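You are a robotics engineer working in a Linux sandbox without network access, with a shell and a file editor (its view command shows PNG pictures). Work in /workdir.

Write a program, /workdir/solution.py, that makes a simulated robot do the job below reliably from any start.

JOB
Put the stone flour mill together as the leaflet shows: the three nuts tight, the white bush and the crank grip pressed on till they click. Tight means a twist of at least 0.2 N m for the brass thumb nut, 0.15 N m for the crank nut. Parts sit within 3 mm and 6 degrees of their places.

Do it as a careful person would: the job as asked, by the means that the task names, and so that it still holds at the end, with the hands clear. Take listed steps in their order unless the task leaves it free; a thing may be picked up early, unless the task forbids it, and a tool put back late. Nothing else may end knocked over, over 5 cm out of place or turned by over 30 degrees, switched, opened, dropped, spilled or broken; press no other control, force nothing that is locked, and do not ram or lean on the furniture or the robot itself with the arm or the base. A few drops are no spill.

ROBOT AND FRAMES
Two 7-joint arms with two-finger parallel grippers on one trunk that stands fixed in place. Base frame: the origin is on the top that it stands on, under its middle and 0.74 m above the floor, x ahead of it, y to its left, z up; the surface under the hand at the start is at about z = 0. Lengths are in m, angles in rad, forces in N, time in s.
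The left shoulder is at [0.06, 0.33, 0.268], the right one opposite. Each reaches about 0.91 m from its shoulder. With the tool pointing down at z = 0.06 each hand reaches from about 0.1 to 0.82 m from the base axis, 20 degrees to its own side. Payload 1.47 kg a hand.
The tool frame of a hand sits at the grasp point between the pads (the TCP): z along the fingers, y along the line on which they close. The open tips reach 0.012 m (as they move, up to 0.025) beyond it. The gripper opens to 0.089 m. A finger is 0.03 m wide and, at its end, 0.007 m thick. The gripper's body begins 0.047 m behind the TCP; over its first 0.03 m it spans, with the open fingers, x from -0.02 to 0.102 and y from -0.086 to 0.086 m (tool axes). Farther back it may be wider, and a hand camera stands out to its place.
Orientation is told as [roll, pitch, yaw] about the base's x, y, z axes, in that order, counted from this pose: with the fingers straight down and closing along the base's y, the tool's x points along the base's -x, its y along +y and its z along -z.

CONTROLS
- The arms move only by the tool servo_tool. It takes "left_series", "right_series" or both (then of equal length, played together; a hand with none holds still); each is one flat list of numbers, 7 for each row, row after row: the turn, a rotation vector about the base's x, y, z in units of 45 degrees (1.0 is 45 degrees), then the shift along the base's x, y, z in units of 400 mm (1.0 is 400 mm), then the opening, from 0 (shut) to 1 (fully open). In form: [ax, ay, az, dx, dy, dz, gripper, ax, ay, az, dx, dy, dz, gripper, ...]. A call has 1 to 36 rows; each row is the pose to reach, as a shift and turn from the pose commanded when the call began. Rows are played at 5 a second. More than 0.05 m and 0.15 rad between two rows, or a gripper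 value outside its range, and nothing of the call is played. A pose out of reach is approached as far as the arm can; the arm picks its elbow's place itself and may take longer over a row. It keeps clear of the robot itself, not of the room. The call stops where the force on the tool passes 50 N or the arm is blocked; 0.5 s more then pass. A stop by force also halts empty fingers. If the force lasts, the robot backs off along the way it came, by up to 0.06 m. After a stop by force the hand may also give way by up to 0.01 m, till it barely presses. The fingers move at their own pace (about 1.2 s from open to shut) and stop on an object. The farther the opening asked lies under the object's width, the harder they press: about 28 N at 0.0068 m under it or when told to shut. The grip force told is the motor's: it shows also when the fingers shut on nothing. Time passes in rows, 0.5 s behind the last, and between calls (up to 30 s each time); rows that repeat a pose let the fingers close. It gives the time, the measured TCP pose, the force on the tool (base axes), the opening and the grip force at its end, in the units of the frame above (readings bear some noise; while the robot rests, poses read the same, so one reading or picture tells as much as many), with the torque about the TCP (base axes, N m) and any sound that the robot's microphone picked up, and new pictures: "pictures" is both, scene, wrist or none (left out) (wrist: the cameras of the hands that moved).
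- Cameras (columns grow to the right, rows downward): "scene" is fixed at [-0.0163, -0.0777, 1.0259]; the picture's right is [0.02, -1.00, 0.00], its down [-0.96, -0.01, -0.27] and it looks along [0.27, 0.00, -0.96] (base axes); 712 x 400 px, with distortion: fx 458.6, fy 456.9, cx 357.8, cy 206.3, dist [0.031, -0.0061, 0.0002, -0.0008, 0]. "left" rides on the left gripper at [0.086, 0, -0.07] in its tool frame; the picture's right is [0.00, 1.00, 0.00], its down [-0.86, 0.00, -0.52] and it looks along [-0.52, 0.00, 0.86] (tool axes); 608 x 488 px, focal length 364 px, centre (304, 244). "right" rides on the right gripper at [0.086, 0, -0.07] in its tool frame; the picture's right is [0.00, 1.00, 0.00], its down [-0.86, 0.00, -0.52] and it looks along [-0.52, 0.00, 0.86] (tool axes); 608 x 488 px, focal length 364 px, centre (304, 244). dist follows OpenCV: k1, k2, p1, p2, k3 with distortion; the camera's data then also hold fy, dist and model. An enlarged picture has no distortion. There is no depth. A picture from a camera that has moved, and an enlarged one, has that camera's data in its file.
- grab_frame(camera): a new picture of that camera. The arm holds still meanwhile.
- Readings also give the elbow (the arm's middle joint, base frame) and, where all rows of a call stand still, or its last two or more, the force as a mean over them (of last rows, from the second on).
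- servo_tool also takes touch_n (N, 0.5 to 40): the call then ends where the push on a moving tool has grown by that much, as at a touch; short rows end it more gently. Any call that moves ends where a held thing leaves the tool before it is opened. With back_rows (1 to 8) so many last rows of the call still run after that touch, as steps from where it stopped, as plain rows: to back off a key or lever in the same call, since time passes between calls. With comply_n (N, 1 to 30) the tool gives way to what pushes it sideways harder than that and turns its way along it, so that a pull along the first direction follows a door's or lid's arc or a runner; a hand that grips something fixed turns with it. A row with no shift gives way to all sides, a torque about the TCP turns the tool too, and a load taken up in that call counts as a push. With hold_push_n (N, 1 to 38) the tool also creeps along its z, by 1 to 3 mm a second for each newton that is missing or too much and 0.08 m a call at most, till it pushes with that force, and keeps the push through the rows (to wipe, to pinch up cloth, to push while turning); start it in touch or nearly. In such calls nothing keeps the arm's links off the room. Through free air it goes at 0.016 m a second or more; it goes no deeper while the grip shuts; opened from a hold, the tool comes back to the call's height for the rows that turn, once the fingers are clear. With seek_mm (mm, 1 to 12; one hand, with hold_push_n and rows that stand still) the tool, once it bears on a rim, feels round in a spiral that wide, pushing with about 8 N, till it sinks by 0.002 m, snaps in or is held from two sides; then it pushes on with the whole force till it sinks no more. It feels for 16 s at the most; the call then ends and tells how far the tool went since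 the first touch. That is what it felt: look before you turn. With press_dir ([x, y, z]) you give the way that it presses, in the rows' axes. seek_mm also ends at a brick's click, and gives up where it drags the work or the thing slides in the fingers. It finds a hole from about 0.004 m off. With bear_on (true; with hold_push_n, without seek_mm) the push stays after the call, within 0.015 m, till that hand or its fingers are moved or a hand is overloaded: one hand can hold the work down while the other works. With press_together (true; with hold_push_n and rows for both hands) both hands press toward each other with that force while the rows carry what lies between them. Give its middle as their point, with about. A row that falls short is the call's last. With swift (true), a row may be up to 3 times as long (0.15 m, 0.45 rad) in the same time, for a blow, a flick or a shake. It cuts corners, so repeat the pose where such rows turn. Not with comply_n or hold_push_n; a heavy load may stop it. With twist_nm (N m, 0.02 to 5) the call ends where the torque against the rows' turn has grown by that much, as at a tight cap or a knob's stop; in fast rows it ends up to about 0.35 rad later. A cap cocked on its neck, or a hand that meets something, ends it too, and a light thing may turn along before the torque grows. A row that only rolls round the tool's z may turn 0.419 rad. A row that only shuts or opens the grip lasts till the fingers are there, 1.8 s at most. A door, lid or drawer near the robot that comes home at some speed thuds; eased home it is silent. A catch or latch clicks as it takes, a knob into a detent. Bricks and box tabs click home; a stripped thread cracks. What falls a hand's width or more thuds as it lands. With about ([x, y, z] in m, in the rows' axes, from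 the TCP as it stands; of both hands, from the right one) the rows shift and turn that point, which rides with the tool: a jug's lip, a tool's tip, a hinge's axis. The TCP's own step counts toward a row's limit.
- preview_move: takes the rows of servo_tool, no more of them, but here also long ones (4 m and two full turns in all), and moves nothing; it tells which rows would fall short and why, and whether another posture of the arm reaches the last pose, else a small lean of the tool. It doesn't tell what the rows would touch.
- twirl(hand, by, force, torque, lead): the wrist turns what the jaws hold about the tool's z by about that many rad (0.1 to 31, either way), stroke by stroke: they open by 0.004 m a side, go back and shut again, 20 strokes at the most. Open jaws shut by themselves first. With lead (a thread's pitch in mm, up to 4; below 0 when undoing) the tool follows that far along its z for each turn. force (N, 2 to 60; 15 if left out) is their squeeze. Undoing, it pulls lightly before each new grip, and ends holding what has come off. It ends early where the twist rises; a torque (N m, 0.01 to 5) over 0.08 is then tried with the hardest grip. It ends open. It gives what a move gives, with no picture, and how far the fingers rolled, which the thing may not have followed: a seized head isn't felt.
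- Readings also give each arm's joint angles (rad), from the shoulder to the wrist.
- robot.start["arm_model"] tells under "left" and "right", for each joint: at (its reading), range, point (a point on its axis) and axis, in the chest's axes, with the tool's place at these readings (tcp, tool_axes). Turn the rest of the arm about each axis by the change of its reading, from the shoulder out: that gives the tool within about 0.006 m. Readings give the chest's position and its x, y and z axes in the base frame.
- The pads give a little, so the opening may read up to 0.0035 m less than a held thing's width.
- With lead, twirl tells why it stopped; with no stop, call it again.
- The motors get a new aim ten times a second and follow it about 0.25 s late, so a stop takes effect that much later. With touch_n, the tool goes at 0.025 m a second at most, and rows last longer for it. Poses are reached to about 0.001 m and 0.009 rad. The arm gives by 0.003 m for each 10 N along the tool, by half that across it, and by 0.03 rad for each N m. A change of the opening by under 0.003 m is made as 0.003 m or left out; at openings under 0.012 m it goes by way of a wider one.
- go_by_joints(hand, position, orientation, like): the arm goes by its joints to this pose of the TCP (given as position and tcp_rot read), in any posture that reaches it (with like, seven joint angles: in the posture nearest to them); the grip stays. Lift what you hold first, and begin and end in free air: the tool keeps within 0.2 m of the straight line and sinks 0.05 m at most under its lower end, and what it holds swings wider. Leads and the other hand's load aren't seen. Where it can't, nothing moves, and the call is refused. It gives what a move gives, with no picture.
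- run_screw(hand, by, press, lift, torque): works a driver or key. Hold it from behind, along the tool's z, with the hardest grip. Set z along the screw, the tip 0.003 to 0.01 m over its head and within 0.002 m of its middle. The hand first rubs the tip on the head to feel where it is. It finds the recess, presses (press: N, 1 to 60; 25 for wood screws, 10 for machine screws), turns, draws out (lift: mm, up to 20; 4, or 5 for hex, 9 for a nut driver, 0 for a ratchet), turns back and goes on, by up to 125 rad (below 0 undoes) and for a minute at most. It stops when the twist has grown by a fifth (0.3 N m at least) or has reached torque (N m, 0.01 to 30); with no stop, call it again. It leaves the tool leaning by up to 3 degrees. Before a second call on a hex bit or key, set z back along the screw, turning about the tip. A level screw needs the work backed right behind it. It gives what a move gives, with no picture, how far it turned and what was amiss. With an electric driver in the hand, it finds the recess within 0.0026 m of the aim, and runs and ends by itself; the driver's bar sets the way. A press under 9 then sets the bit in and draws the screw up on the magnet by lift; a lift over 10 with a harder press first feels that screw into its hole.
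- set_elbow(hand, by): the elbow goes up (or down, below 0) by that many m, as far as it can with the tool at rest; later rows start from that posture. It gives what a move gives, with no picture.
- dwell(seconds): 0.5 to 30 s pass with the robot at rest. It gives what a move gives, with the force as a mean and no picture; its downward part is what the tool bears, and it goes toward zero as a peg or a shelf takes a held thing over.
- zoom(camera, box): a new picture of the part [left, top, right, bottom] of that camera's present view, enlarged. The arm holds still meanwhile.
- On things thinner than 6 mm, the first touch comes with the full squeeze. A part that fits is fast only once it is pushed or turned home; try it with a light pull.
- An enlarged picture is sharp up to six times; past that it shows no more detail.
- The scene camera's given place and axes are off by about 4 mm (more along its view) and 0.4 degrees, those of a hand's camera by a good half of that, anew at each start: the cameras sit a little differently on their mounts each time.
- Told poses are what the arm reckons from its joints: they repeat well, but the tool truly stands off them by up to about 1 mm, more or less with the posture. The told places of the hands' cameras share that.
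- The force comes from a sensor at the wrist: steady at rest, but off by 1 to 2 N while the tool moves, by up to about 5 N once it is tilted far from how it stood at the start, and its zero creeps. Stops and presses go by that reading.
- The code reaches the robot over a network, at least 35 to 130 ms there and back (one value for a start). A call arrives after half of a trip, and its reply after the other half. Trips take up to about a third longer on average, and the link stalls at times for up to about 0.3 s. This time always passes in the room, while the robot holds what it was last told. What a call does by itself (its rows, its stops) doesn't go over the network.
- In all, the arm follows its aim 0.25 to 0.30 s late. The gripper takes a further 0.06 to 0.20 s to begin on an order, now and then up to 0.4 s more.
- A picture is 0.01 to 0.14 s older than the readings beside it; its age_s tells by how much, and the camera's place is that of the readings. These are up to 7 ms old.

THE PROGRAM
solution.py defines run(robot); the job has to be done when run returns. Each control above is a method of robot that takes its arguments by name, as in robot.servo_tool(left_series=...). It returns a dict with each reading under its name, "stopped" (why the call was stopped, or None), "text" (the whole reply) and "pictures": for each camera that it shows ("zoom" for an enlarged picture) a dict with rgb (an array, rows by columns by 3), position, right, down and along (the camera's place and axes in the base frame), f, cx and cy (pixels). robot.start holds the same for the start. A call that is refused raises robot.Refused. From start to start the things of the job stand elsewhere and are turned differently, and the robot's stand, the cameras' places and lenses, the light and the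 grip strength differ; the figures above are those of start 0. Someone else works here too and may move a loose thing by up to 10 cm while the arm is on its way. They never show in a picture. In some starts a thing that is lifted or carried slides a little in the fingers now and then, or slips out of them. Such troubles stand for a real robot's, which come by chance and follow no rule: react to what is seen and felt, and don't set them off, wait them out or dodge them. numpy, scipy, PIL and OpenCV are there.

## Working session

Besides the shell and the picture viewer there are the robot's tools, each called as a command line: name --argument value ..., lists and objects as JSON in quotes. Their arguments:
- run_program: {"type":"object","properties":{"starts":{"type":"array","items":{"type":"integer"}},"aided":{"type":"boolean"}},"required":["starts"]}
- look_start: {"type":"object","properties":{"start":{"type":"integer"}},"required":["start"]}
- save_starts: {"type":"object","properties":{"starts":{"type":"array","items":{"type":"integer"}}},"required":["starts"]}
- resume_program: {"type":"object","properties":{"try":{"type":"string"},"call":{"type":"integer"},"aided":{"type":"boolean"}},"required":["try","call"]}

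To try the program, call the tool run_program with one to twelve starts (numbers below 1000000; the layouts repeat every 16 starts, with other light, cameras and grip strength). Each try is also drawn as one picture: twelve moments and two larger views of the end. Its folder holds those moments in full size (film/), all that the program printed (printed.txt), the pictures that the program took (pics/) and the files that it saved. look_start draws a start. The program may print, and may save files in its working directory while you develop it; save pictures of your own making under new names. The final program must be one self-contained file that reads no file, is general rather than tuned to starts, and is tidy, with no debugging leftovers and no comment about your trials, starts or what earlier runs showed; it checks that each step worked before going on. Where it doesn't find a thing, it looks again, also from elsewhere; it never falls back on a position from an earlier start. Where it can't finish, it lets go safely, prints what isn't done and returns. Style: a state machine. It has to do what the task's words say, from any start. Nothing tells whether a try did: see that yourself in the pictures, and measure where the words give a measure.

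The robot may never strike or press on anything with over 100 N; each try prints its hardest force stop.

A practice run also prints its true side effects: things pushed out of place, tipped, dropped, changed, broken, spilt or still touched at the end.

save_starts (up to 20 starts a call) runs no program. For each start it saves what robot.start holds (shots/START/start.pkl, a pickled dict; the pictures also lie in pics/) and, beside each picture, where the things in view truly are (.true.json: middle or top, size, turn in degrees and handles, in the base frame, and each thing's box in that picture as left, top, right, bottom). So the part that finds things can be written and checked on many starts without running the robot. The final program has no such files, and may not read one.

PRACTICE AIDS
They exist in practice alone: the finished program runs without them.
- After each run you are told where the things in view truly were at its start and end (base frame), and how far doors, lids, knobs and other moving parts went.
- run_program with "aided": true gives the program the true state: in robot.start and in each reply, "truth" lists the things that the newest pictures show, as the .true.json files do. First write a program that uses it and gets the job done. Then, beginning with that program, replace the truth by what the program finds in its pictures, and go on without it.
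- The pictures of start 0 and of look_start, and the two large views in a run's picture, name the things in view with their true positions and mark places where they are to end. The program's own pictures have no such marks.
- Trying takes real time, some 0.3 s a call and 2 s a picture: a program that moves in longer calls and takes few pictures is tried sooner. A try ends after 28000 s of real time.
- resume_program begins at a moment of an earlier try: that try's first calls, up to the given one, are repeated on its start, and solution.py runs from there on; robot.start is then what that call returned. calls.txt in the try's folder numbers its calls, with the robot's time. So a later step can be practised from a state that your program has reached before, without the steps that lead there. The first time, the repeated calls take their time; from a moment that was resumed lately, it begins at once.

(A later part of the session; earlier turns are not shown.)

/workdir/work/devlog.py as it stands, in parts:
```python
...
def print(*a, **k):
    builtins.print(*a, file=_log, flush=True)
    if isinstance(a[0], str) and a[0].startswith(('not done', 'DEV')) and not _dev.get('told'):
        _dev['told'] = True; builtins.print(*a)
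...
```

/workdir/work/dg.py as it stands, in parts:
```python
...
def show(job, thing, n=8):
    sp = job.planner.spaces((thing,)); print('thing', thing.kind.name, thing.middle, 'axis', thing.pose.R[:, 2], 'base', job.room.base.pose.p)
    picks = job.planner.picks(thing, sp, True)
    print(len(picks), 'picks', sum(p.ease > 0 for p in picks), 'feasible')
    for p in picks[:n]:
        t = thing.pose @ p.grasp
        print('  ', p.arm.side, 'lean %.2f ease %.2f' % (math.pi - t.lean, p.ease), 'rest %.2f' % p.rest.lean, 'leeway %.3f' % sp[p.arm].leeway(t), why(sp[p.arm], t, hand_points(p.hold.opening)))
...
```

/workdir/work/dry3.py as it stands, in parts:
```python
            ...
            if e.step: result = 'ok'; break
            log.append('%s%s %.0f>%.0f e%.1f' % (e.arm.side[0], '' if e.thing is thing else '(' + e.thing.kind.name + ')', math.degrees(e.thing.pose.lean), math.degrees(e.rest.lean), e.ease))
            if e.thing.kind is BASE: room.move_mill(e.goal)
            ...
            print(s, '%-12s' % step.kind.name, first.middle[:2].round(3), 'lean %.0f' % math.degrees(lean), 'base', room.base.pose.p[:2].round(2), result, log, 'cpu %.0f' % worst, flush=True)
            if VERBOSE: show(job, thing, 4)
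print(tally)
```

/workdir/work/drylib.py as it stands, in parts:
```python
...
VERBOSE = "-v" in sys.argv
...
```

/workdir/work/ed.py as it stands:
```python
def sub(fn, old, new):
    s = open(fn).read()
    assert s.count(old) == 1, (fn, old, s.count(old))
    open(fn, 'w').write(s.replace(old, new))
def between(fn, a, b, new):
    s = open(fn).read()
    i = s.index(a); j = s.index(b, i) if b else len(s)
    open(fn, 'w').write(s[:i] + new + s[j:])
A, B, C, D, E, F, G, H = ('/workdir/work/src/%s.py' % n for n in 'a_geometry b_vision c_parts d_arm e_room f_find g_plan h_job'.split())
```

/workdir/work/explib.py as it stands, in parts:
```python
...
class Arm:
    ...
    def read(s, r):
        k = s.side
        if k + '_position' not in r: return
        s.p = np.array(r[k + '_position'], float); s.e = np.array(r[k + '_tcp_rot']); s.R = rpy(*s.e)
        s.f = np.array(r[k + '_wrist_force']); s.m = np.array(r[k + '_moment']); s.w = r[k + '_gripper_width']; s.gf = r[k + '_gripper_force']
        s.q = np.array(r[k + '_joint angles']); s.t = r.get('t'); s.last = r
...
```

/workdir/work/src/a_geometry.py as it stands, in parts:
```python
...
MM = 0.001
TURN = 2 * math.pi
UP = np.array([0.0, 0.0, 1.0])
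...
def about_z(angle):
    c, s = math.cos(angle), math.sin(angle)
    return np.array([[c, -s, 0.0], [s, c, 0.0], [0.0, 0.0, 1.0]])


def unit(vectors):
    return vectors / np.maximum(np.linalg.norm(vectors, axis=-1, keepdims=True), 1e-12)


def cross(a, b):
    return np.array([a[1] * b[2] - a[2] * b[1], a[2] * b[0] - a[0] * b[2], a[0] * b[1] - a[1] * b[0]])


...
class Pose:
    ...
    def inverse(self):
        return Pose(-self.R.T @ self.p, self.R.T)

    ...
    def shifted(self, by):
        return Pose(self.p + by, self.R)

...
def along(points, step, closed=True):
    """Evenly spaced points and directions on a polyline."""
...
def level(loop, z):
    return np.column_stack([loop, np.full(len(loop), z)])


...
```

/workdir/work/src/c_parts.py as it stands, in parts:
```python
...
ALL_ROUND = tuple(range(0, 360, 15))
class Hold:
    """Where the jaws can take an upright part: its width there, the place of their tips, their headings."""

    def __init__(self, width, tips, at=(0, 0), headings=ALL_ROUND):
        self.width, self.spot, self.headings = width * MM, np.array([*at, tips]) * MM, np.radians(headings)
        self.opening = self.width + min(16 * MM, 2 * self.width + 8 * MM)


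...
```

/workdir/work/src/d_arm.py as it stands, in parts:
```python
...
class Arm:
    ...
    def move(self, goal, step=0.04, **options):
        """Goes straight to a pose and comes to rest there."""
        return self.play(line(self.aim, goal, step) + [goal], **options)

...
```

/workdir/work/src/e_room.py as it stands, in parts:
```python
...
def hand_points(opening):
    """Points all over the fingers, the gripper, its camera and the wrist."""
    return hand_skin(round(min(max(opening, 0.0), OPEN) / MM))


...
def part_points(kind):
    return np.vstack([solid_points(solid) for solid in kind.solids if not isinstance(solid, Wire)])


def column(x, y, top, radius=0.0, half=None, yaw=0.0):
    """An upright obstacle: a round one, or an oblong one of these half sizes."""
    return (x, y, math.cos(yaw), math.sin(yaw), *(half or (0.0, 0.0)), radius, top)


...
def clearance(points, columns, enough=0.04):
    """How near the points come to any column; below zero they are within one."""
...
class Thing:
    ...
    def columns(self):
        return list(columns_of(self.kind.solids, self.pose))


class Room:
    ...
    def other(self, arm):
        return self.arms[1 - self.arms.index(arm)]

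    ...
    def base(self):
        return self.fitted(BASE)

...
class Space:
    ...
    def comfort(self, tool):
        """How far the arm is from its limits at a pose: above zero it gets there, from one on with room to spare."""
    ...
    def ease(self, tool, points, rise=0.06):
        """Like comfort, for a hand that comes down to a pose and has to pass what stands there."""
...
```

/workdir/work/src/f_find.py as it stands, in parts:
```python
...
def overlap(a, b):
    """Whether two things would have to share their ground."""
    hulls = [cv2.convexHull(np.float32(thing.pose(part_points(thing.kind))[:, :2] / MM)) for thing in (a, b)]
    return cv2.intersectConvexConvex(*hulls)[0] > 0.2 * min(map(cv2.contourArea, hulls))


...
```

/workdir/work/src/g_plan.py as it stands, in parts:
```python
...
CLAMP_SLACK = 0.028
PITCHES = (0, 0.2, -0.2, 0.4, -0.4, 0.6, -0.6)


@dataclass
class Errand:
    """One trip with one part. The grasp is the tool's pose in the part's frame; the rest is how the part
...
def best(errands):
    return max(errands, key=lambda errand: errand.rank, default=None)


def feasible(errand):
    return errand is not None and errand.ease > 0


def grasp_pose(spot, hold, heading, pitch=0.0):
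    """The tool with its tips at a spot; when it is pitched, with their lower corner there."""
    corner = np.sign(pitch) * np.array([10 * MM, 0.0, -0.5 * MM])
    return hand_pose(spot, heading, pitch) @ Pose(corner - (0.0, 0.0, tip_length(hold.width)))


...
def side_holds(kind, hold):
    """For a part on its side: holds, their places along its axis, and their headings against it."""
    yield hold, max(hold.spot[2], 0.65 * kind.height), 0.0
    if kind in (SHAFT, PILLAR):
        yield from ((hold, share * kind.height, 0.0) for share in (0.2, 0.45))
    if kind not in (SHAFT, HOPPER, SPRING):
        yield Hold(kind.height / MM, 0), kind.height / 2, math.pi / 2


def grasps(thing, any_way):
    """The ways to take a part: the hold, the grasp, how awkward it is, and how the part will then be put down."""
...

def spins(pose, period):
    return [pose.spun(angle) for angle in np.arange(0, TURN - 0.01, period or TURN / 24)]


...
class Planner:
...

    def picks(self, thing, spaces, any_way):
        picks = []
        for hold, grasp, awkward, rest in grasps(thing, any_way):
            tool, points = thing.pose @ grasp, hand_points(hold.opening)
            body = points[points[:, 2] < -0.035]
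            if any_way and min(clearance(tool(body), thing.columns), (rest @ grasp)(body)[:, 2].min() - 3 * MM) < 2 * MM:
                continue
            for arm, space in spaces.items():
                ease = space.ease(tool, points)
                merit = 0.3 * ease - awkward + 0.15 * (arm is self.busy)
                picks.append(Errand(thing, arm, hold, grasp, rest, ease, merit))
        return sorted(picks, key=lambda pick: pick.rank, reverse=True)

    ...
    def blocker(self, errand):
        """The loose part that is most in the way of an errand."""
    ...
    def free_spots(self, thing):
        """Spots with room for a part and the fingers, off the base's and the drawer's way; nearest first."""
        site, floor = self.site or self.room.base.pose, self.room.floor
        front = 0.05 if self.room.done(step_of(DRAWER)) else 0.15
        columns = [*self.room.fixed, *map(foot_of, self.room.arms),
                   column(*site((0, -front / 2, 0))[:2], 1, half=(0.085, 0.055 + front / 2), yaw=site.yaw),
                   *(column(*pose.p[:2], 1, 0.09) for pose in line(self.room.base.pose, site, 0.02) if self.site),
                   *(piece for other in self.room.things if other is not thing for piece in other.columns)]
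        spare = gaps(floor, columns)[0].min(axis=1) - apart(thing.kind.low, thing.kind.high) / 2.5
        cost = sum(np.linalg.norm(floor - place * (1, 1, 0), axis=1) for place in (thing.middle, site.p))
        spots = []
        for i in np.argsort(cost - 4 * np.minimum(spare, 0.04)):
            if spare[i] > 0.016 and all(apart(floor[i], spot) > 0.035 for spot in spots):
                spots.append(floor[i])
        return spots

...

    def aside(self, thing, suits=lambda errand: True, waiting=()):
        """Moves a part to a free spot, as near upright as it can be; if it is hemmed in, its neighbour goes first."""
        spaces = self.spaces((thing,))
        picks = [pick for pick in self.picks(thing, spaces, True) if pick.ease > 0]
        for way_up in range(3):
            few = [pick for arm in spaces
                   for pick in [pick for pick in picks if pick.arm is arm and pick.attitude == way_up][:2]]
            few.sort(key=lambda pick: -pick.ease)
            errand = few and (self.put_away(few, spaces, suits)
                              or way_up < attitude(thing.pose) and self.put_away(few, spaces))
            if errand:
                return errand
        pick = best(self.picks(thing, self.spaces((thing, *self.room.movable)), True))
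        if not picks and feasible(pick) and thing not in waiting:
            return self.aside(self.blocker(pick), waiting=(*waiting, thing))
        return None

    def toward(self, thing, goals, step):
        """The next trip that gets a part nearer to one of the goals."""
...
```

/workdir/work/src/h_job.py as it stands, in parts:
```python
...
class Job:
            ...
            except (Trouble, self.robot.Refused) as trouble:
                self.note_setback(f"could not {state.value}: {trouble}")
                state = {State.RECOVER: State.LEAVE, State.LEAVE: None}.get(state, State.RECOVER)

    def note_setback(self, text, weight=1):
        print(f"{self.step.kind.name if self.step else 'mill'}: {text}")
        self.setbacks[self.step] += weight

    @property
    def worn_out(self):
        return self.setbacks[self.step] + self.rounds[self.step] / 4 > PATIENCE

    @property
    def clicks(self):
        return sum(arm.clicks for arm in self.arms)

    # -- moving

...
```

```bash
cd /workdir/work; timeout 550 python3 dry3.py 1,2,4,7 1 path shaft -v 2>&1 | cut -c1-170
```

```text
1 shaft        [0.46  0.048] lean 90 base [0.36 0.02] NO WAY [] cpu 0
thing shaft [0.46  0.048 0.007] axis [-0.19  -0.982  0.   ] base [ 0.359  0.025 -0.   ]
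90 picks 0 feasible
   right lean 1.05 ease -0.05 rest 0.00 leeway 0.376 hand(pt [-19. -65. -44.] col [0.36 0.02] top 0.05)=-1.85 q7=-0.05
   right lean 0.40 ease -0.09 rest 1.57 leeway 0.351 hand(pt [ 15. -15.  25.] col [0.45 0.07] top 0.03)=-1.23 q6=-0.09
   right lean 0.60 ease -0.00 rest 1.57 leeway 0.345 hand(pt [  0. -15.  25.] col [0.45 0.07] top 0.03)=-1.84 q6=-0.00
   right lean 0.60 ease -0.01 rest 1.57 leeway 0.345 hand(pt [-0. 15. 25.] col [0.45 0.07] top 0.03)=-1.86 q6=-0.01
2 shaft        [0.491 0.091] lean 90 base [0.32 0.06] NO WAY [] cpu 0
thing shaft [0.491 0.091 0.007] axis [0.618 0.786 0.   ] base [ 0.324  0.064 -0.   ]
90 picks 0 feasible
   right lean 0.40 ease -0.08 rest 1.57 leeway 0.328 hand(pt [  0. -22.  25.] col [0.47 0.11] top 0.03)=-1.90 q6=-0.08
   right lean 0.40 ease -0.12 rest 1.57 leeway 0.328 hand(pt [ 0. 22. 25.] col [0.47 0.11] top 0.03)=-1.92 q7^=-0.12
   right lean 0.00 ease -0.43 rest 1.57 leeway 0.331 hand(pt [-8. 29. 14.] col [0.47 0.11] top 0.03)=-1.85 q7=-0.43
   right lean 0.40 ease -0.04 rest 1.57 leeway 0.327 hand(pt [-15.  22.  25.] col [0.47 0.11] top 0.03)=-1.34 q7^=-0.04
4 shaft        [0.486 0.051] lean 90 base [0.35 0.03] NO WAY [] cpu 0
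thing shaft [0.486 0.051 0.007] axis [ 0.981 -0.196  0.   ] base [ 0.351  0.034 -0.   ]
90 picks 0 feasible
   left lean 0.00 ease -0.01 rest 1.57 leeway 0.401 hand(pt [-8. 29. 14.] col [0.49 0.08] top 0.03)=-1.85 q7=-0.01
   left lean 0.00 ease -0.04 rest 1.57 leeway 0.414 hand(pt [15. 29. 14.] col [0.49 0.08] top 0.03)=-1.61 q7=-0.04
   left lean 0.20 ease -0.15 rest 1.57 leeway 0.406 hand(pt [-15.  29.  14.] col [0.49 0.08] top 0.03)=-1.91 q7=-0.15
   left lean 0.20 ease -0.17 rest 1.57 leeway 0.420 hand(pt [15. 22. 25.] col [0.49 0.08] top 0.03)=-1.76 q7=-0.17
7 shaft        [ 0.402 -0.155] lean 90 base [ 0.35 -0.07] NO WAY [] cpu 0
thing shaft [ 0.402 -0.155  0.007] axis [-0.724 -0.689  0.   ] base [ 0.351 -0.072  0.   ]
90 picks 0 feasible
   left lean 0.90 ease -0.20 rest 0.00 leeway 0.143 hand(pt [ 15. -22.  25.] col [ 0.35 -0.07] top 0.05)=-0.64 wristr=-0.20
   right lean 0.00 ease -0.18 rest 1.57 leeway 0.438 hand(pt [ 10.  65. -55.] col [ 0.35 -0.07] top 0.11)=-2.08 q7=-0.18
   right lean 0.00 ease -0.15 rest 1.57 leeway 0.444 hand(pt [-19.  65. -55.] col [ 0.35 -0.07] top 0.11)=-2.07 q7=-0.15
   right lean 0.20 ease -0.08 rest 1.57 leeway 0.445 hand(pt [ 19. -65. -44.] col [ 0.35 -0.07] top 0.11)=-2.30 q6=-0.08
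Counter({'NO WAY': 4})
```

```bash
cd /workdir/work; cat > p13.py <<'E'
from ed import *
sub(G, '''PITCHES = (0, 0.2, -0.2, 0.4, -0.4, 0.6, -0.6)
''', '''PITCHES = (0, 0.2, -0.2, 0.4, -0.4, 0.6, -0.6)
PUSHER = Hold(0, 1.5)
''')
sub(G, '''def spins(pose, period):''', '''def pushes(thing, way):
    """The tool's poses with the fingers close behind a part that is to be pushed this way."""
    outline, across = thing.pose(part_points(thing.kind)), cross(UP, way)
    for pitch, side, turn in itertools.product(PITCHES, (0, -8 * MM, 8 * MM), np.arange(8) * TURN / 8):
        spot = thing.middle * (1, 1, 0) + side * across + PUSHER.spot
        tool = grasp_pose(spot, PUSHER, math.atan2(way[1], way[0]) + turn, pitch)
        low = tool(hand_points(PUSHER.opening))
        low = low[low[:, 2] < thing.top + 3 * MM]
        ahead = outline[np.abs((outline - spot) @ across) < np.abs((low - spot) @ across).max() + 3 * MM]
        yield tool.shifted(((ahead @ way).min() - (low @ way).max() - 3 * MM) * way)


def spins(pose, period):''')
sub(G, '''        """Moves a part to a free spot, as near upright as it can be; if it is hemmed in, its neighbour goes first."""''',
 '''        """Moves a part to a free spot, as near upright as it can be; if it is hemmed in, its neighbour goes first,
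        or else it is pushed out."""''')
sub(G, '''        pick = best(self.picks(thing, self.spaces((thing, *self.room.movable)), True))
        if not picks and feasible(pick) and thing not in waiting:
            return self.aside(self.blocker(pick), waiting=(*waiting, thing))
        return None
''', '''        if picks or thing in waiting:
            return None
        pick = best(self.picks(thing, self.spaces((thing, *self.room.movable)), True))
        return feasible(pick) and self.aside(self.blocker(pick), waiting=(*waiting, thing)) or self.shove(thing)

    def shove(self, thing):
        """A push that gets a part away from what stands next to it."""
        spaces, points = self.spaces((thing,)), hand_points(PUSHER.opening)
        outline, around, moves = thing.pose(part_points(thing.kind)), self.room.around(thing), []
        now = clearance(outline, around)
        for far, bearing in itertools.product((0.03, 0.05, 0.08, 0.12), np.arange(36) * TURN / 36):
            shift = far * about_z(bearing)[:, 0]
            rooms = [clearance(outline + share * shift, around) for share in np.arange(1, 0, -0.008 / far)]
            if min(rooms) > min(now, 3 * MM) - 1.5 * MM and rooms[0] > now + 5 * MM:
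                moves.append((rooms[0] - 0.2 * far, shift))
        for _, shift in sorted(moves, key=lambda move: -move[0])[:30 * (thing in self.room.movable)]:
            for tool, (arm, space) in itertools.product(pushes(thing, unit(shift)), spaces.items()):
                if all(space.ease(tool.shifted(share * shift), points) > 0 for share in (0, 1, 0.67, 0.33)):
                    return Errand(thing, arm, PUSHER, thing.pose.inverse @ tool, thing.pose, 1.0, 0.0,
                                  thing.pose.shifted(shift))
        return None
''')
sub(G, '''        columns = [*self.room.fixed, *map(foot_of, self.room.arms),
                   column(''', '''        columns = [*self.room.around(thing),
                   column(''')
sub(G, '''0.02) if self.site),
                   *(piece for other in self.room.things if other is not thing for piece in other.columns)]''', '''0.02) if self.site)]''')
sub(E, '''    @property
    def missing(self):''', '''    def around(self, thing):
        """Everything else that stands on the table, as columns."""
        return [*self.fixed, *map(foot_of, self.arms),
                *(piece for other in self.things if other is not thing for piece in other.columns)]

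    @property
    def missing(self):''')
E
python3 p13.py; sed -i "s/'' if e.thing is thing else/'SHOVE' * (e.hold is PUSHER) if e.thing is thing else/" dry3.py
(timeout 570 python3 dry3.py 0,1,2,4,7 1 wall > a.txt 2>&1 &  timeout 570 python3 dry3.py 0,1,2,4,7,8,9 1 path > b.txt 2>&1; wait); cat a.txt b.txt
```

```text
0 spring       [0.345 0.089] lean 90 base [0.31 0.02] NO WAY [] cpu 10
0 washer       [0.22  0.001] lean 0 base [0.31 0.02] NO WAY [] cpu 12
1 runner stone [0.443 0.01 ] lean 180 base [0.36 0.02] NO WAY [] cpu 11
1 bush         [0.419 0.1  ] lean 60 base [0.36 0.02] NO WAY [] cpu 15
1 washer       [0.428 0.005] lean 0 base [0.36 0.02] NO WAY [] cpu 17
1 crank grip   [ 0.437 -0.021] lean 87 base [0.36 0.02] NO WAY [] cpu 17
2 spring       [0.341 0.119] lean 90 base [0.32 0.06] NO WAY [] cpu 10
2 washer       [0.321 0.126] lean 0 base [0.32 0.06] NO WAY [] cpu 12
2 crank nut    [0.412 0.022] lean 0 base [0.32 0.06] NO WAY [] cpu 16
4 bridge       [0.237 0.099] lean 0 base [0.35 0.03] NO WAY [] cpu 6
Traceback (most recent call last):
  File "/workdir/work/dry3.py", line 26, in <module>
    t1 = time.process_time(); e = planner.errand_for(step); worst = max(worst, time.process_time() - t1)
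                                  ~~~~~~~~~~~~~~~~~~^^^^^^
  File "/workdir/work/src/g_plan.py", line 322, in errand_for
    return next(filter(None, (self.toward(thing, goals, step) for thing in things)), None)
  File "/workdir/work/src/g_plan.py", line 322, in <genexpr>
    return next(filter(None, (self.toward(thing, goals, step) for thing in things)), None)
                              ~~~~~~~~~~~^^^^^^^^^^^^^^^^^^^^
  File "/workdir/work/src/g_plan.py", line 287, in toward
    return self.aside(thing, suits)
           ~~~~~~~~~~^^^^^^^^^^^^^^
  File "/workdir/work/src/g_plan.py", line 251, in aside
    return feasible(pick) and self.aside(self.blocker(pick), waiting=(*waiting, thing)) or self.shove(thing)
                                                                                           ~~~~~~~~~~^^^^^^^
  File "/workdir/work/src/g_plan.py", line 264, in shove
    for tool, (arm, space) in itertools.product(pushes(thing, unit(shift)), spaces.items()):
                              ~~~~~~~~~~~~~~~~~^^^^^^^^^^^^^^^^^^^^^^^^^^^^^^^^^^^^^^^^^^^^
  File "/workdir/work/src/g_plan.py", line 127, in pushes
    yield tool.shifted(((ahead @ way).min() - (low @ way).max() - 3 * MM) * way)
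                        ~~~~~~~~~~~~~~~~~^^
ValueError: zero-size array to reduction operation minimum which has no identity
1 runner stone [0.514 0.089] lean 180 base [0.36 0.02] NO WAY [] cpu 16
Traceback (most recent call last):
  File "/workdir/work/dry3.py", line 26, in <module>
    t1 = time.process_time(); e = planner.errand_for(step); worst = max(worst, time.process_time() - t1)
                                  ~~~~~~~~~~~~~~~~~~^^^^^^
  File "/workdir/work/src/g_plan.py", line 322, in errand_for
    return next(filter(None, (self.toward(thing, goals, step) for thing in things)), None)
  File "/workdir/work/src/g_plan.py", line 322, in <genexpr>
    return next(filter(None, (self.toward(thing, goals, step) for thing in things)), None)
                              ~~~~~~~~~~~^^^^^^^^^^^^^^^^^^^^
  File "/workdir/work/src/g_plan.py", line 287, in toward
    return self.aside(thing, suits)
           ~~~~~~~~~~^^^^^^^^^^^^^^
  File "/workdir/work/src/g_plan.py", line 251, in aside
    return feasible(pick) and self.aside(self.blocker(pick), waiting=(*waiting, thing)) or self.shove(thing)
                                                                                           ~~~~~~~~~~^^^^^^^
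  File "/workdir/work/src/g_plan.py", line 264, in shove
    for tool, (arm, space) in itertools.product(pushes(thing, unit(shift)), spaces.items()):
                              ~~~~~~~~~~~~~~~~~^^^^^^^^^^^^^^^^^^^^^^^^^^^^^^^^^^^^^^^^^^^^
  File "/workdir/work/src/g_plan.py", line 127, in pushes
    yield tool.shifted(((ahead @ way).min() - (low @ way).max() - 3 * MM) * way)
                        ~~~~~~~~~~~~~~~~~^^
ValueError: zero-size array to reduction operation minimum which has no identity
```

```bash
cd /workdir/work; grep -n "def along" -A10 src/a_geometry.py; python3 - <<'E'
from ed import *
sub(G, '''    outline, across = thing.pose(part_points(thing.kind)), cross(UP, way)
''', '''    outline, across = thing.outline, cross(UP, way)
''')
sub(G, '''        outline, around, moves = thing.pose(part_points(thing.kind)), self.room.around(thing), []
''', '''        outline, around, moves = thing.outline, self.room.around(thing), []
''')
sub(E, '''    @property
    def columns(self):
        return list(''', '''    @property
    def outline(self):
        """Points round the ground that it covers."""
        hull = cv2.convexHull(np.float32(self.pose(part_points(self.kind))[:, :2]))
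        return along(level(hull[:, 0].astype(float), 0), 4 * MM)[0]

    @property
    def columns(self):
        return list(''')
sub(F, '''    hulls = [cv2.convexHull(np.float32(thing.pose(part_points(thing.kind))[:, :2] / MM)) for thing in (a, b)]''',
'''    hulls = [cv2.convexHull(np.float32(thing.pose(part_points(thing.kind))[:, :2] / MM)) for thing in (a, b)]''')
E
cat >> dry3.py <<'E'
E
python3 - <<'E'
s=open('/workdir/work/dry3.py').read()
s=s.replace("if VERBOSE: show(job, thing, 4)","""if VERBOSE:
                show(job, thing, 2); sp = planner.spaces((thing,)); pts = hand_points(PUSHER.opening); around = room.around(thing); o = thing.outline; now = clearance(o, around); C = []
                for b in np.arange(36) * TURN / 36:
                    sh = 0.05 * about_z(b)[:, 0]
                    if min(clearance(o + k * sh, around) for k in np.arange(1, 0, -0.16)) > min(now, 3 * MM) - 1.5 * MM:
                        for t in pushes(thing, unit(sh)):
                            for a in sp:
                                if sp[a].comfort(t) > 0: C.append((sp[a].ease(t, pts), math.degrees(b), a, t))
                print('   now %.1f' % (now / MM), 'base yaw %.0f' % math.degrees(room.base.pose.yaw), 'in base', (room.base.pose.inverse(thing.middle) / MM).round(), 'ways', sorted({round(c[1]) for c in C}))
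                for e, b, a, t in sorted(C, key=lambda c: -c[0])[:3]: print('   push %.0f' % b, a.side, 'lean %.1f' % (math.pi - t.lean), why(sp[a], t, pts))""")
open('/workdir/work/dry3.py','w').write(s)
E
(timeout 570 python3 dry3.py 0,1 1 wall spring,washer,"runner stone",bush,"crank grip" -v > a.txt 2>&1 &  timeout 570 python3 dry3.py 2,4 1 wall spring,washer,"crank nut",bridge,shaft -v > b.txt 2>&1; wait); cat a.txt b.txt | cut -c1-190
```

```text
136:def along(points, step, closed=True):
137-    """Evenly spaced points and directions on a polyline."""
138-    points = np.vstack([points, points[:1]]) if closed else np.asarray(points)
139-    legs = np.diff(points, axis=0)
140-    ends = np.concatenate([[0.0], np.cumsum(np.linalg.norm(legs, axis=1))])
141-    count = max(1, round(ends[-1] / step))
142-    marks = (np.arange(count) + 0.5) * ends[-1] / count
143-    leg = np.clip(np.searchsorted(ends, marks) - 1, 0, len(legs) - 1)
144-    ways = unit(legs[leg])
145-    return points[leg] + ways * (marks - ends[leg])[:, None], ways
146-
0 spring       [0.345 0.089] lean 90 base [0.31 0.02] NO WAY [] cpu 9
thing spring [0.345 0.089 0.007] axis [-0.643 -0.766  0.   ] base [0.313 0.021 0.   ]
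34 picks 0 feasible
   left lean 1.05 ease -0.05 rest 0.00 leeway 0.283 hand(pt [-15.  29. -18.] col [0.31 0.02] top 0.05)=-2.66 q7=-0.05
   right lean 0.00 ease -0.48 rest 1.57 leeway 0.215 hand(pt [ 15. -29.  -2.] col [0.31 0.02] top 0.05)=-1.41 q7=-0.48
   now 9.1 base yaw 6 in base [39. 64.  7.] ways [120, 130, 140, 150, 160, 170, 180, 190]
   push 160 right lean 0.4 hand(pt [-15.   4. -10.] col [0.31 0.02] top 0.05)=-1.19 q6^=-0.02
   push 150 left lean 0.6 hand(pt [15. 18. 14.] col [0.31 0.02] top 0.05)=-2.11 q6^=-0.02
   push 150 left lean 0.6 hand(pt [-15. -18.  14.] col [0.31 0.02] top 0.05)=-2.18 q6^=-0.03
0 washer       [0.22  0.001] lean 0 base [0.31 0.02] NO WAY [] cpu 12
thing washer [0.22  0.001 0.002] axis [0. 0. 1.] base [0.313 0.021 0.   ]
336 picks 0 feasible
   left lean 0.00 ease -0.00 rest 0.00 leeway 0.217 hand(pt [ 10.  58. -46.] col [0.31 0.02] top 0.11)=-2.45 q7=-0.00
   right lean 0.20 ease -0.01 rest 0.00 leeway 0.217 hand(pt [103.  17. -81.] col [0.31 0.02] top 0.17)=-1.27 q6=-0.01
   now 12.3 base yaw 6 in base [-95. -10.   2.] ways [90, 100, 110, 120, 130, 140, 150, 160, 170, 180, 190, 200, 210, 220, 230, 240, 250, 260, 270, 280, 290]
   push 90 left lean 0.6 hand(pt [-15. -18.  14.] col [0.31 0.02] top 0.05)=0.88 wristr=0.96
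   push 290 right lean 0.4 hand(pt [-15.  11.  25.] col [0.31 0.02] top 0.05)=0.79 wristl=2.02
   push 100 left lean 0.6 hand(pt [-27. -50. -47.] col [0.31 0.02] top 0.11)=0.52 table=1.40
1 runner stone [0.443 0.01 ] lean 180 base [0.36 0.02] NO WAY [] cpu 11
thing runner stone [0.443 0.01  0.01 ] axis [-0. -0. -1.] base [ 0.359  0.025 -0.   ]
480 picks 0 feasible
   left lean 1.05 ease -0.03 rest 1.57 leeway 0.301 hand(pt [-27. -50. -47.] col [0.36 0.02] top 0.05)=-2.39 q7=-0.03
   right lean 1.05 ease -0.03 rest 1.57 leeway 0.397 links(pt [ 0.63 -0.06  0.2 ] col [ 0.63 -0.15] top 0.28)=-5.17 hand(pt [-0. 46.  9.] col [0.45 0.07] top 0.03)=-1.25
   now 4.4 base yaw -87 in base [19. 83. 10.] ways [0, 10, 260, 270, 280, 290, 340, 350]
   push 270 right lean 0.6 hand(pt [15. -4. 19.] col [0.45 0.07] top 0.03)=-2.16 reach^=-0.02
   push 350 right lean 0.4 hand(pt [15. 18.  6.] col [0.36 0.02] top 0.05)=-2.77 q6^=-0.06
   push 350 right lean 0.4 hand(pt [-15. -18.   6.] col [0.36 0.02] top 0.05)=-2.76 q6^=-0.06
1 bush         [0.419 0.1  ] lean 60 base [0.36 0.02] NO WAY [] cpu 15
thing bush [0.419 0.1   0.012] axis [-0.789 -0.367  0.492] base [ 0.359  0.025 -0.   ]
66 picks 0 feasible
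   left lean 1.05 ease -0.10 rest 0.00 leeway 0.343 hand(pt [-19.  48. -69.] col [0.36 0.02] top 0.11)=-2.72 q7=-0.10
   right lean 1.05 ease -0.16 rest 0.00 leeway 0.234 hand(pt [-19.  48. -69.] col [0.36 0.02] top 0.11)=-2.72 q7=-0.16
   now 4.5 base yaw -87 in base [-72.  64.  12.] ways [20, 30, 40, 50, 60, 70, 80, 90, 100, 110, 120, 130]
   push 110 left lean 0.6 hand(pt [ 27.  50. -68.] col [0.54 0.03] top 0.06)=0.32 table=1.40
   push 100 left lean 0.6 hand(pt [  38.   50. -100.] col [0.54 0.02] top 0.08)=0.30 table=1.40
   push 110 right lean 0.6 hand(pt [ 27.  50. -68.] col [0.54 0.03] top 0.06)=0.32 table=1.40
1 washer       [0.428 0.005] lean 0 base [0.36 0.02] NO WAY [] cpu 16
thing washer [0.428 0.005 0.002] axis [0. 0. 1.] base [ 0.359  0.025 -0.   ]
336 picks 0 feasible
   left lean 0.00 ease -0.09 rest 0.00 leeway 0.340 hand(pt [ 19. -69. -46.] col [0.36 0.02] top 0.11)=-2.56 q7=-0.09
   right lean 0.00 ease -0.16 rest 0.00 leeway 0.332 hand(pt [ 19.  69. -46.] col [0.36 0.02] top 0.11)=-2.71 q7=-0.16
   now 12.5 base yaw -87 in base [23. 68.  2.] ways [0, 10, 20, 30, 270, 280, 290, 300, 310, 320, 330, 340, 350]
   push 30 left lean 0.2 hand(pt [ 70. -17. -62.] col [0.36 0.02] top 0.11)=-2.72 q7^=-0.00
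   push 30 right lean 0.4 hand(pt [  0.  54. -48.] col [0.36 0.02] top 0.11)=-2.71 q6^=-0.02
   push 290 left lean 0.2 hand(pt [ 27. -50. -47.] col [0.36 0.02] top 0.11)=-2.61 q7^=-0.02
1 crank grip   [ 0.437 -0.021] lean 87 base [0.36 0.02] NO WAY [] cpu 17
thing crank grip [ 0.437 -0.021  0.012] axis [-0.769 -0.637  0.049] base [ 0.359  0.025 -0.   ]
62 picks 0 feasible
   left lean 0.00 ease -0.44 rest 1.52 leeway 0.328 hand(pt [ 92. -17. -62.] col [0.36 0.02] top 0.11)=-1.88 q7^=-0.44
   left lean 0.20 ease -0.35 rest 1.52 leeway 0.328 hand(pt [ 92. -17. -72.] col [0.36 0.02] top 0.11)=-2.53 links(pt [0.35 0.06 0.25] col [0.36 0.02] top 0.21)=-0.38
   now 10.8 base yaw -87 in base [50. 75. 12.] ways [0, 10, 20, 30, 40, 50, 60, 250, 260, 270, 280, 290, 300, 310, 320, 330, 340, 350]
   push 40 right lean 0.6 hand(pt [  46.  -46. -300.] col [ 0.58 -0.13] top 0.24)=0.74 table=1.40
   push 40 left lean 0.6 hand(pt [  46.  -46. -300.] col [ 0.58 -0.13] top 0.24)=0.74 table=1.40
   push 50 right lean 0.6 hand(pt [  46.   46. -300.] col [ 0.58 -0.13] top 0.24)=0.44 table=1.40
Counter({'NO WAY': 6, 'ok': 4})
2 spring       [0.341 0.119] lean 90 base [0.32 0.06] NO WAY [] cpu 10
thing spring [0.341 0.119 0.007] axis [0.915 0.402 0.   ] base [ 0.324  0.064 -0.   ]
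34 picks 0 feasible
   left lean 0.90 ease -0.09 rest 0.00 leeway 0.424 hand(pt [ 15. -22.  25.] col [0.32 0.06] top 0.05)=-1.27 q7=-0.09
   left lean 1.05 ease -0.13 rest 0.00 leeway 0.436 hand(pt [ 15. -22.  25.] col [0.32 0.06] top 0.05)=-1.08 q7=-0.13
   now 3.7 base yaw -20 in base [-3. 58.  7.] ways [0, 10, 20, 30, 40, 50, 60, 70, 80, 90, 100, 110, 120, 130, 140, 150, 160, 340, 350]
   push 160 left lean 0.2 hand(pt [ 60.  17. -62.] col [0.32 0.06] top 0.08)=0.25 q6=2.61
   push 160 right lean 0.0 hand(pt [-15. -18. -18.] col [0.32 0.06] top 0.05)=0.22 reach^=4.08
   push 160 left lean 0.0 hand(pt [ 15.  18. -18.] col [0.32 0.06] top 0.05)=0.22 q7=2.39
2 washer       [0.321 0.126] lean 0 base [0.32 0.06] NO WAY [] cpu 12
thing washer [0.321 0.126 0.002] axis [0. 0. 1.] base [ 0.324  0.064 -0.   ]
336 picks 0 feasible
   left lean 0.00 ease -0.07 rest 0.00 leeway 0.374 hand(pt [ 10. -58. -46.] col [0.32 0.06] top 0.11)=-2.72 q7=-0.07
   right lean 0.00 ease -0.13 rest 0.00 leeway 0.172 hand(pt [  38.  -50. -100.] col [0.32 0.06] top 0.17)=-2.46 q7^=-0.13
   now 2.1 base yaw -20 in base [-24.  58.   2.] ways [10, 20, 30, 40, 50, 60, 70, 80, 90, 100, 110, 120, 130, 140, 150, 160]
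   push 70 right lean 0.4 hand(pt [-19.  -6. -42.] col [0.32 0.06] top 0.11)=-2.69 q6^=-0.00
   push 70 right lean 0.4 hand(pt [ 10. -54. -48.] col [0.32 0.06] top 0.11)=-2.69 q6^=-0.00
   push 130 right lean 0.4 hand(pt [ 27.  -6. -62.] col [0.32 0.06] top 0.11)=-2.73 q6^=-0.00
2 crank nut    [0.412 0.022] lean 0 base [0.32 0.06] NO WAY [] cpu 14
thing crank nut [0.412 0.022 0.009] axis [0. 0. 1.] base [ 0.324  0.064 -0.   ]
336 picks 0 feasible
   right lean 0.00 ease -0.01 rest 0.00 leeway 0.309 hand(pt [ 27.  50. -47.] col [0.32 0.06] top 0.11)=-1.97 q7=-0.01
   left lean 0.00 ease -0.10 rest 0.00 leeway 0.340 hand(pt [ 103.    6. -100.] col [0.32 0.06] top 0.17)=-2.30 q7=-0.10
   now 12.6 base yaw -20 in base [98. -9.  9.] ways [0, 10, 20, 30, 40, 50, 60, 70, 80, 240, 250, 260, 270, 280, 290, 300, 310, 320, 330, 340, 350]
   push 80 left lean 0.6 table=1.40 hand(pt [  46.   46. -300.] col [0.61 0.  ] top 0.28)=1.41
   push 80 right lean 0.6 table=1.40 hand(pt [  46.   46. -300.] col [0.61 0.  ] top 0.28)=1.41
   push 80 left lean 0.4 hand(pt [-27.  39. -47.] col [0.32 0.06] top 0.11)=1.32 table=3.44
4 bridge       [0.237 0.099] lean 0 base [0.35 0.03] NO WAY [] cpu 6
thing bridge [0.237 0.099 0.004] axis [0. 0. 1.] base [ 0.351  0.034 -0.   ]
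84 picks 15 feasible
   right lean 0.00 ease 1.12 rest 0.00 leeway 0.117 hand(pt [-15. -38.  17.] col [0.27 0.06] top 0.00)=1.32 q7=1.70
   right lean 0.20 ease 1.11 rest 0.00 leeway 0.122 q7=1.15 q7^=1.26
   now 1.9 base yaw -91 in base [ -63. -115.    4.] ways [30, 40, 220, 230]
   push 40 right lean 0.2 hand(pt [-15.  11.  25.] col [ 0.13 -0.03] top 0.06)=2.38 wristl=2.92
   push 230 right lean 0.0 wristl=2.28 wristl^=2.28
   push 40 right lean 0.2 wristl=2.52 wristl^=2.52
4 shaft        [0.282 0.042] lean 90 base [0.35 0.03] NO WAY [] cpu 10
thing shaft [0.282 0.042 0.007] axis [0.157 0.988 0.   ] base [ 0.351  0.034 -0.   ]
90 picks 0 feasible
   right lean 0.00 ease -0.01 rest 1.57 leeway 0.214 hand(pt [-19. -65. -44.] col [0.35 0.03] top 0.11)=-2.52 q7=-0.01
   right lean 0.00 ease -0.05 rest 1.57 leeway 0.194 hand(pt [ -9. -65. -44.] col [0.35 0.03] top 0.11)=-2.71 q7^=-0.05
   now -4.7 base yaw -91 in base [ -7. -69.   7.] ways [70, 80, 90, 100, 110, 120, 130, 140, 150, 160, 170, 180, 190, 200, 210, 220, 230, 240, 250, 260, 270, 280, 290]
   push 70 left lean 0.4 wristr=2.21 wristr^=2.21
   push 70 right lean 0.4 hand(pt [  9.  54. -37.] col [0.3  0.03] top 0.04)=1.51 wristl=3.14
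   push 70 left lean 0.2 hand(pt [-56. -25. -78.] col [0.35 0.03] top 0.11)=2.10 q6=2.30
4 washer       [0.414 0.024] lean 0 base [0.35 0.03] NO WAY [] cpu 15
thing washer [0.414 0.024 0.002] axis [0. 0. 1.] base [ 0.351  0.034 -0.   ]
336 picks 0 feasible
   left lean 0.00 ease -0.04 rest 0.00 leeway 0.344 hand(pt [  38.  -50. -100.] col [0.35 0.03] top 0.17)=-2.61 q7=-0.04
   right lean 0.00 ease -0.16 rest 0.00 leeway 0.309 hand(pt [ 60.   6. -62.] col [0.35 0.03] top 0.11)=-1.89 q7=-0.16
   now 7.7 base yaw -91 in base [ 9. 63.  2.] ways [0, 10, 20, 30, 40, 50, 60, 70, 80, 90, 270, 280, 290, 300, 310, 320, 330, 340, 350]
   push 270 left lean 0.6 hand(pt [-15. -11.  25.] col [0.35 0.03] top 0.05)=0.14 table=1.40
   push 270 right lean 0.6 hand(pt [-15. -11.  25.] col [0.35 0.03] top 0.05)=0.14 table=1.40
   push 90 left lean 0.6 hand(pt [15. 18. 14.] col [0.35 0.03] top 0.05)=0.08 q7=0.64
Counter({'NO WAY': 6, 'ok': 4})
```

```bash
cd /workdir/work; python3 - <<'E'
from ed import *
between(G, '    def shove(self, thing):', '    def toward(', '''    def shove(self, thing):
        """A push that gets a part away from what stands next to it."""
        spaces, points = self.spaces((thing,)), hand_points(PUSHER.opening)
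        outline, around, moves = thing.outline, self.room.around(thing), []
        now, runs = clearance(outline, around), np.arange(0.01, 0.125, 0.01)
        for way in (about_z(bearing)[:, 0] for bearing in np.arange(36) * TURN / 36):
            rooms = np.array([clearance(outline + run * way, around) for run in runs])
            gains = (rooms - now - 0.1 * runs) * np.cumprod(rooms > min(now, 3 * MM) - 1.5 * MM) * (runs > 0.025)
            if gains.max() > 0 and thing in self.room.movable:
                moves.append((gains.max(), runs[gains.argmax()] * way))
        for _, shift in sorted(moves, key=lambda move: -move[0]):
            for tool in pushes(thing, unit(shift)):
                stops = [tool.shifted(share * shift) for share in (0, 1, 0.67, 0.33)]
                if all(clearance(stop(points), around, 4 * MM) > 3 * MM for stop in stops):
                    for arm, space in spaces.items():
                        if all(space.ease(stop, points) > 0 for stop in stops):
                            return Errand(thing, arm, PUSHER, thing.pose.inverse @ tool, thing.pose, 1.0, 0.0,
                                          thing.pose.shifted(shift))
        return None

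''')
E
(timeout 570 python3 dry3.py 0,1,2,4,7 1 wall > a.txt 2>&1 &  timeout 570 python3 dry3.py 0,1,2,4,7,8,9 1 path > b.txt 2>&1; wait); cat a.txt b.txt
```

```text
0 spring       [0.345 0.089] lean 90 base [0.31 0.02] NO WAY [] cpu 3
1 bed stone    [0.285 0.057] lean 90 base [0.36 0.02] NO WAY [] cpu 1
1 runner stone [0.443 0.01 ] lean 180 base [0.36 0.02] NO WAY [] cpu 5
1 bush         [0.419 0.1  ] lean 60 base [0.36 0.02] NO WAY [] cpu 5
1 washer       [0.428 0.005] lean 0 base [0.36 0.02] NO WAY [] cpu 6
1 crank grip   [ 0.437 -0.021] lean 87 base [0.36 0.02] NO WAY ['rSHOVE 87>87 e1.0'] cpu 7
2 washer       [0.321 0.126] lean 0 base [0.32 0.06] NO WAY [] cpu 6
4 bridge       [0.237 0.099] lean 0 base [0.35 0.03] NO WAY [] cpu 3
4 shaft        [0.282 0.042] lean 90 base [0.35 0.03] NO WAY [] cpu 7
4 washer       [0.414 0.024] lean 0 base [0.35 0.03] NO WAY [] cpu 9
4 crank nut    [0.412 0.093] lean 90 base [0.35 0.03] NO WAY [] cpu 6
4 crank grip   [0.288 0.068] lean 87 base [0.35 0.03] NO WAY [] cpu 6
7 bush         [ 0.408 -0.111] lean 180 base [ 0.35 -0.07] NO WAY [] cpu 6
Counter({'ok': 72, 'NO WAY': 13})
1 runner stone [0.514 0.089] lean 180 base [0.36 0.02] NO WAY [] cpu 4
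1 shaft        [0.46  0.048] lean 90 base [0.36 0.02] NO WAY [] cpu 12
2 shaft        [0.491 0.091] lean 90 base [0.32 0.06] NO WAY [] cpu 8
9 washer       [0.216 0.173] lean 0 base [0.28 0.12] NO WAY [] cpu 7
Counter({'ok': 115, 'NO WAY': 4})
```

```bash
cd /workdir/work; python3 - <<'E'
from ed import *
sub(C, '''    """Where the jaws can take an upright part: its width there, the place of their tips, their headings."""

    def __init__(self, width, tips, at=(0, 0), headings=ALL_ROUND):
        self.width, self.spot, self.headings = width * MM, np.array([*at, tips]) * MM, np.radians(headings)
        self.opening = self.width + min(16 * MM, 2 * self.width + 8 * MM)
''', '''    """Where the jaws can take an upright part: its width there, the place of their tips, their headings,
    and how much wider they open for it."""

    def __init__(self, width, tips, at=(0, 0), headings=ALL_ROUND, slack=16):
        self.width, self.spot, self.headings = width * MM, np.array([*at, tips]) * MM, np.radians(headings)
        self.opening = self.width + slack * MM
''')
sub(G, 'PUSHER = Hold(0, 1.5)', 'PUSHER = Hold(0, 1.5, slack=0)')
sub(G, '''        yield from ((hold, share * kind.height, 0.0) for share in (0.2, 0.45))''',
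 '''        yield from ((hold, share * kind.height, 0.0) for share in (0.15, 0.3, 0.45, 0.85))''')
sub(G, '''def pushes(thing, way):''', '''def tight_grasps(thing):
    """The same for a part that is hemmed in: with the jaws barely open, and with the edge of the pads."""
    for (hold, grasp, awkward, rest), edge in itertools.product(grasps(thing, True), (0, -8 * MM, 8 * MM)):
        tool = thing.pose @ grasp
        tool = tool.shifted(edge * cross(UP, tool.R[:, 1]))
        yield Hold(hold.width / MM, 0, slack=7), thing.pose.inverse @ tool, awkward + 30 * abs(edge), rest


def pushes(thing, way):''')
sub(G, '''    def picks(self, thing, spaces, any_way):
        picks = []
        for hold, grasp, awkward, rest in grasps(thing, any_way):''', '''    def picks(self, thing, spaces, any_way, tight=False):
        picks = []
        for hold, grasp, awkward, rest in tight_grasps(thing) if tight else grasps(thing, any_way):''')
sub(G, '''    def aside(self, thing, suits=lambda errand: True, waiting=()):''', '''    def aside(self, thing, suits=lambda errand: True, waiting=(), tight=False):''')
sub(G, '''        picks = [pick for pick in self.picks(thing, spaces, True) if pick.ease > 0]
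        for way_up''', '''        picks = [pick for pick in self.picks(thing, spaces, True, tight) if pick.ease > 0]
        for way_up''')
sub(G, '''        if picks or thing in waiting:
            return None
        pick = best(self.picks(thing, self.spaces((thing, *self.room.movable)), True))
        return feasible(pick) and self.aside(self.blocker(pick), waiting=(*waiting, thing)) or self.shove(thing)
''', '''        if picks or thing in waiting:
            return None
        if tight:
            return self.shove(thing)
        pick = best(self.picks(thing, self.spaces((thing, *self.room.movable)), True))
        return (feasible(pick) and self.aside(self.blocker(pick), waiting=(*waiting, thing))
                or self.aside(thing, suits, waiting, True))
''')
E
(timeout 570 python3 dry3.py 0,1,2,4,7 1 wall > a.txt 2>&1 &  timeout 570 python3 dry3.py 0,1,2,4,7,8,9 1 path > b.txt 2>&1; wait); cat a.txt b.txt
```

```text
0 spring       [0.345 0.089] lean 90 base [0.31 0.02] NO WAY [] cpu 3
1 bed stone    [0.285 0.057] lean 90 base [0.36 0.02] NO WAY [] cpu 2
1 runner stone [0.443 0.01 ] lean 180 base [0.36 0.02] NO WAY [] cpu 8
1 bush         [0.419 0.1  ] lean 60 base [0.36 0.02] NO WAY [] cpu 5
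1 washer       [0.428 0.005] lean 0 base [0.36 0.02] NO WAY [] cpu 8
1 crank grip   [ 0.437 -0.021] lean 87 base [0.36 0.02] NO WAY ['rSHOVE 87>87 e1.0'] cpu 8
2 washer       [0.321 0.126] lean 0 base [0.32 0.06] NO WAY [] cpu 7
4 bridge       [0.237 0.099] lean 0 base [0.35 0.03] NO WAY [] cpu 3
4 shaft        [0.282 0.042] lean 90 base [0.35 0.03] NO WAY [] cpu 8
4 washer       [0.414 0.024] lean 0 base [0.35 0.03] NO WAY [] cpu 10
4 crank grip   [0.288 0.068] lean 87 base [0.35 0.03] NO WAY [] cpu 6
7 bush         [ 0.408 -0.111] lean 180 base [ 0.35 -0.07] NO WAY [] cpu 8
Counter({'ok': 73, 'NO WAY': 12})
1 runner stone [0.514 0.089] lean 180 base [0.36 0.02] NO WAY [] cpu 7
Counter({'ok': 118, 'NO WAY': 1})
```

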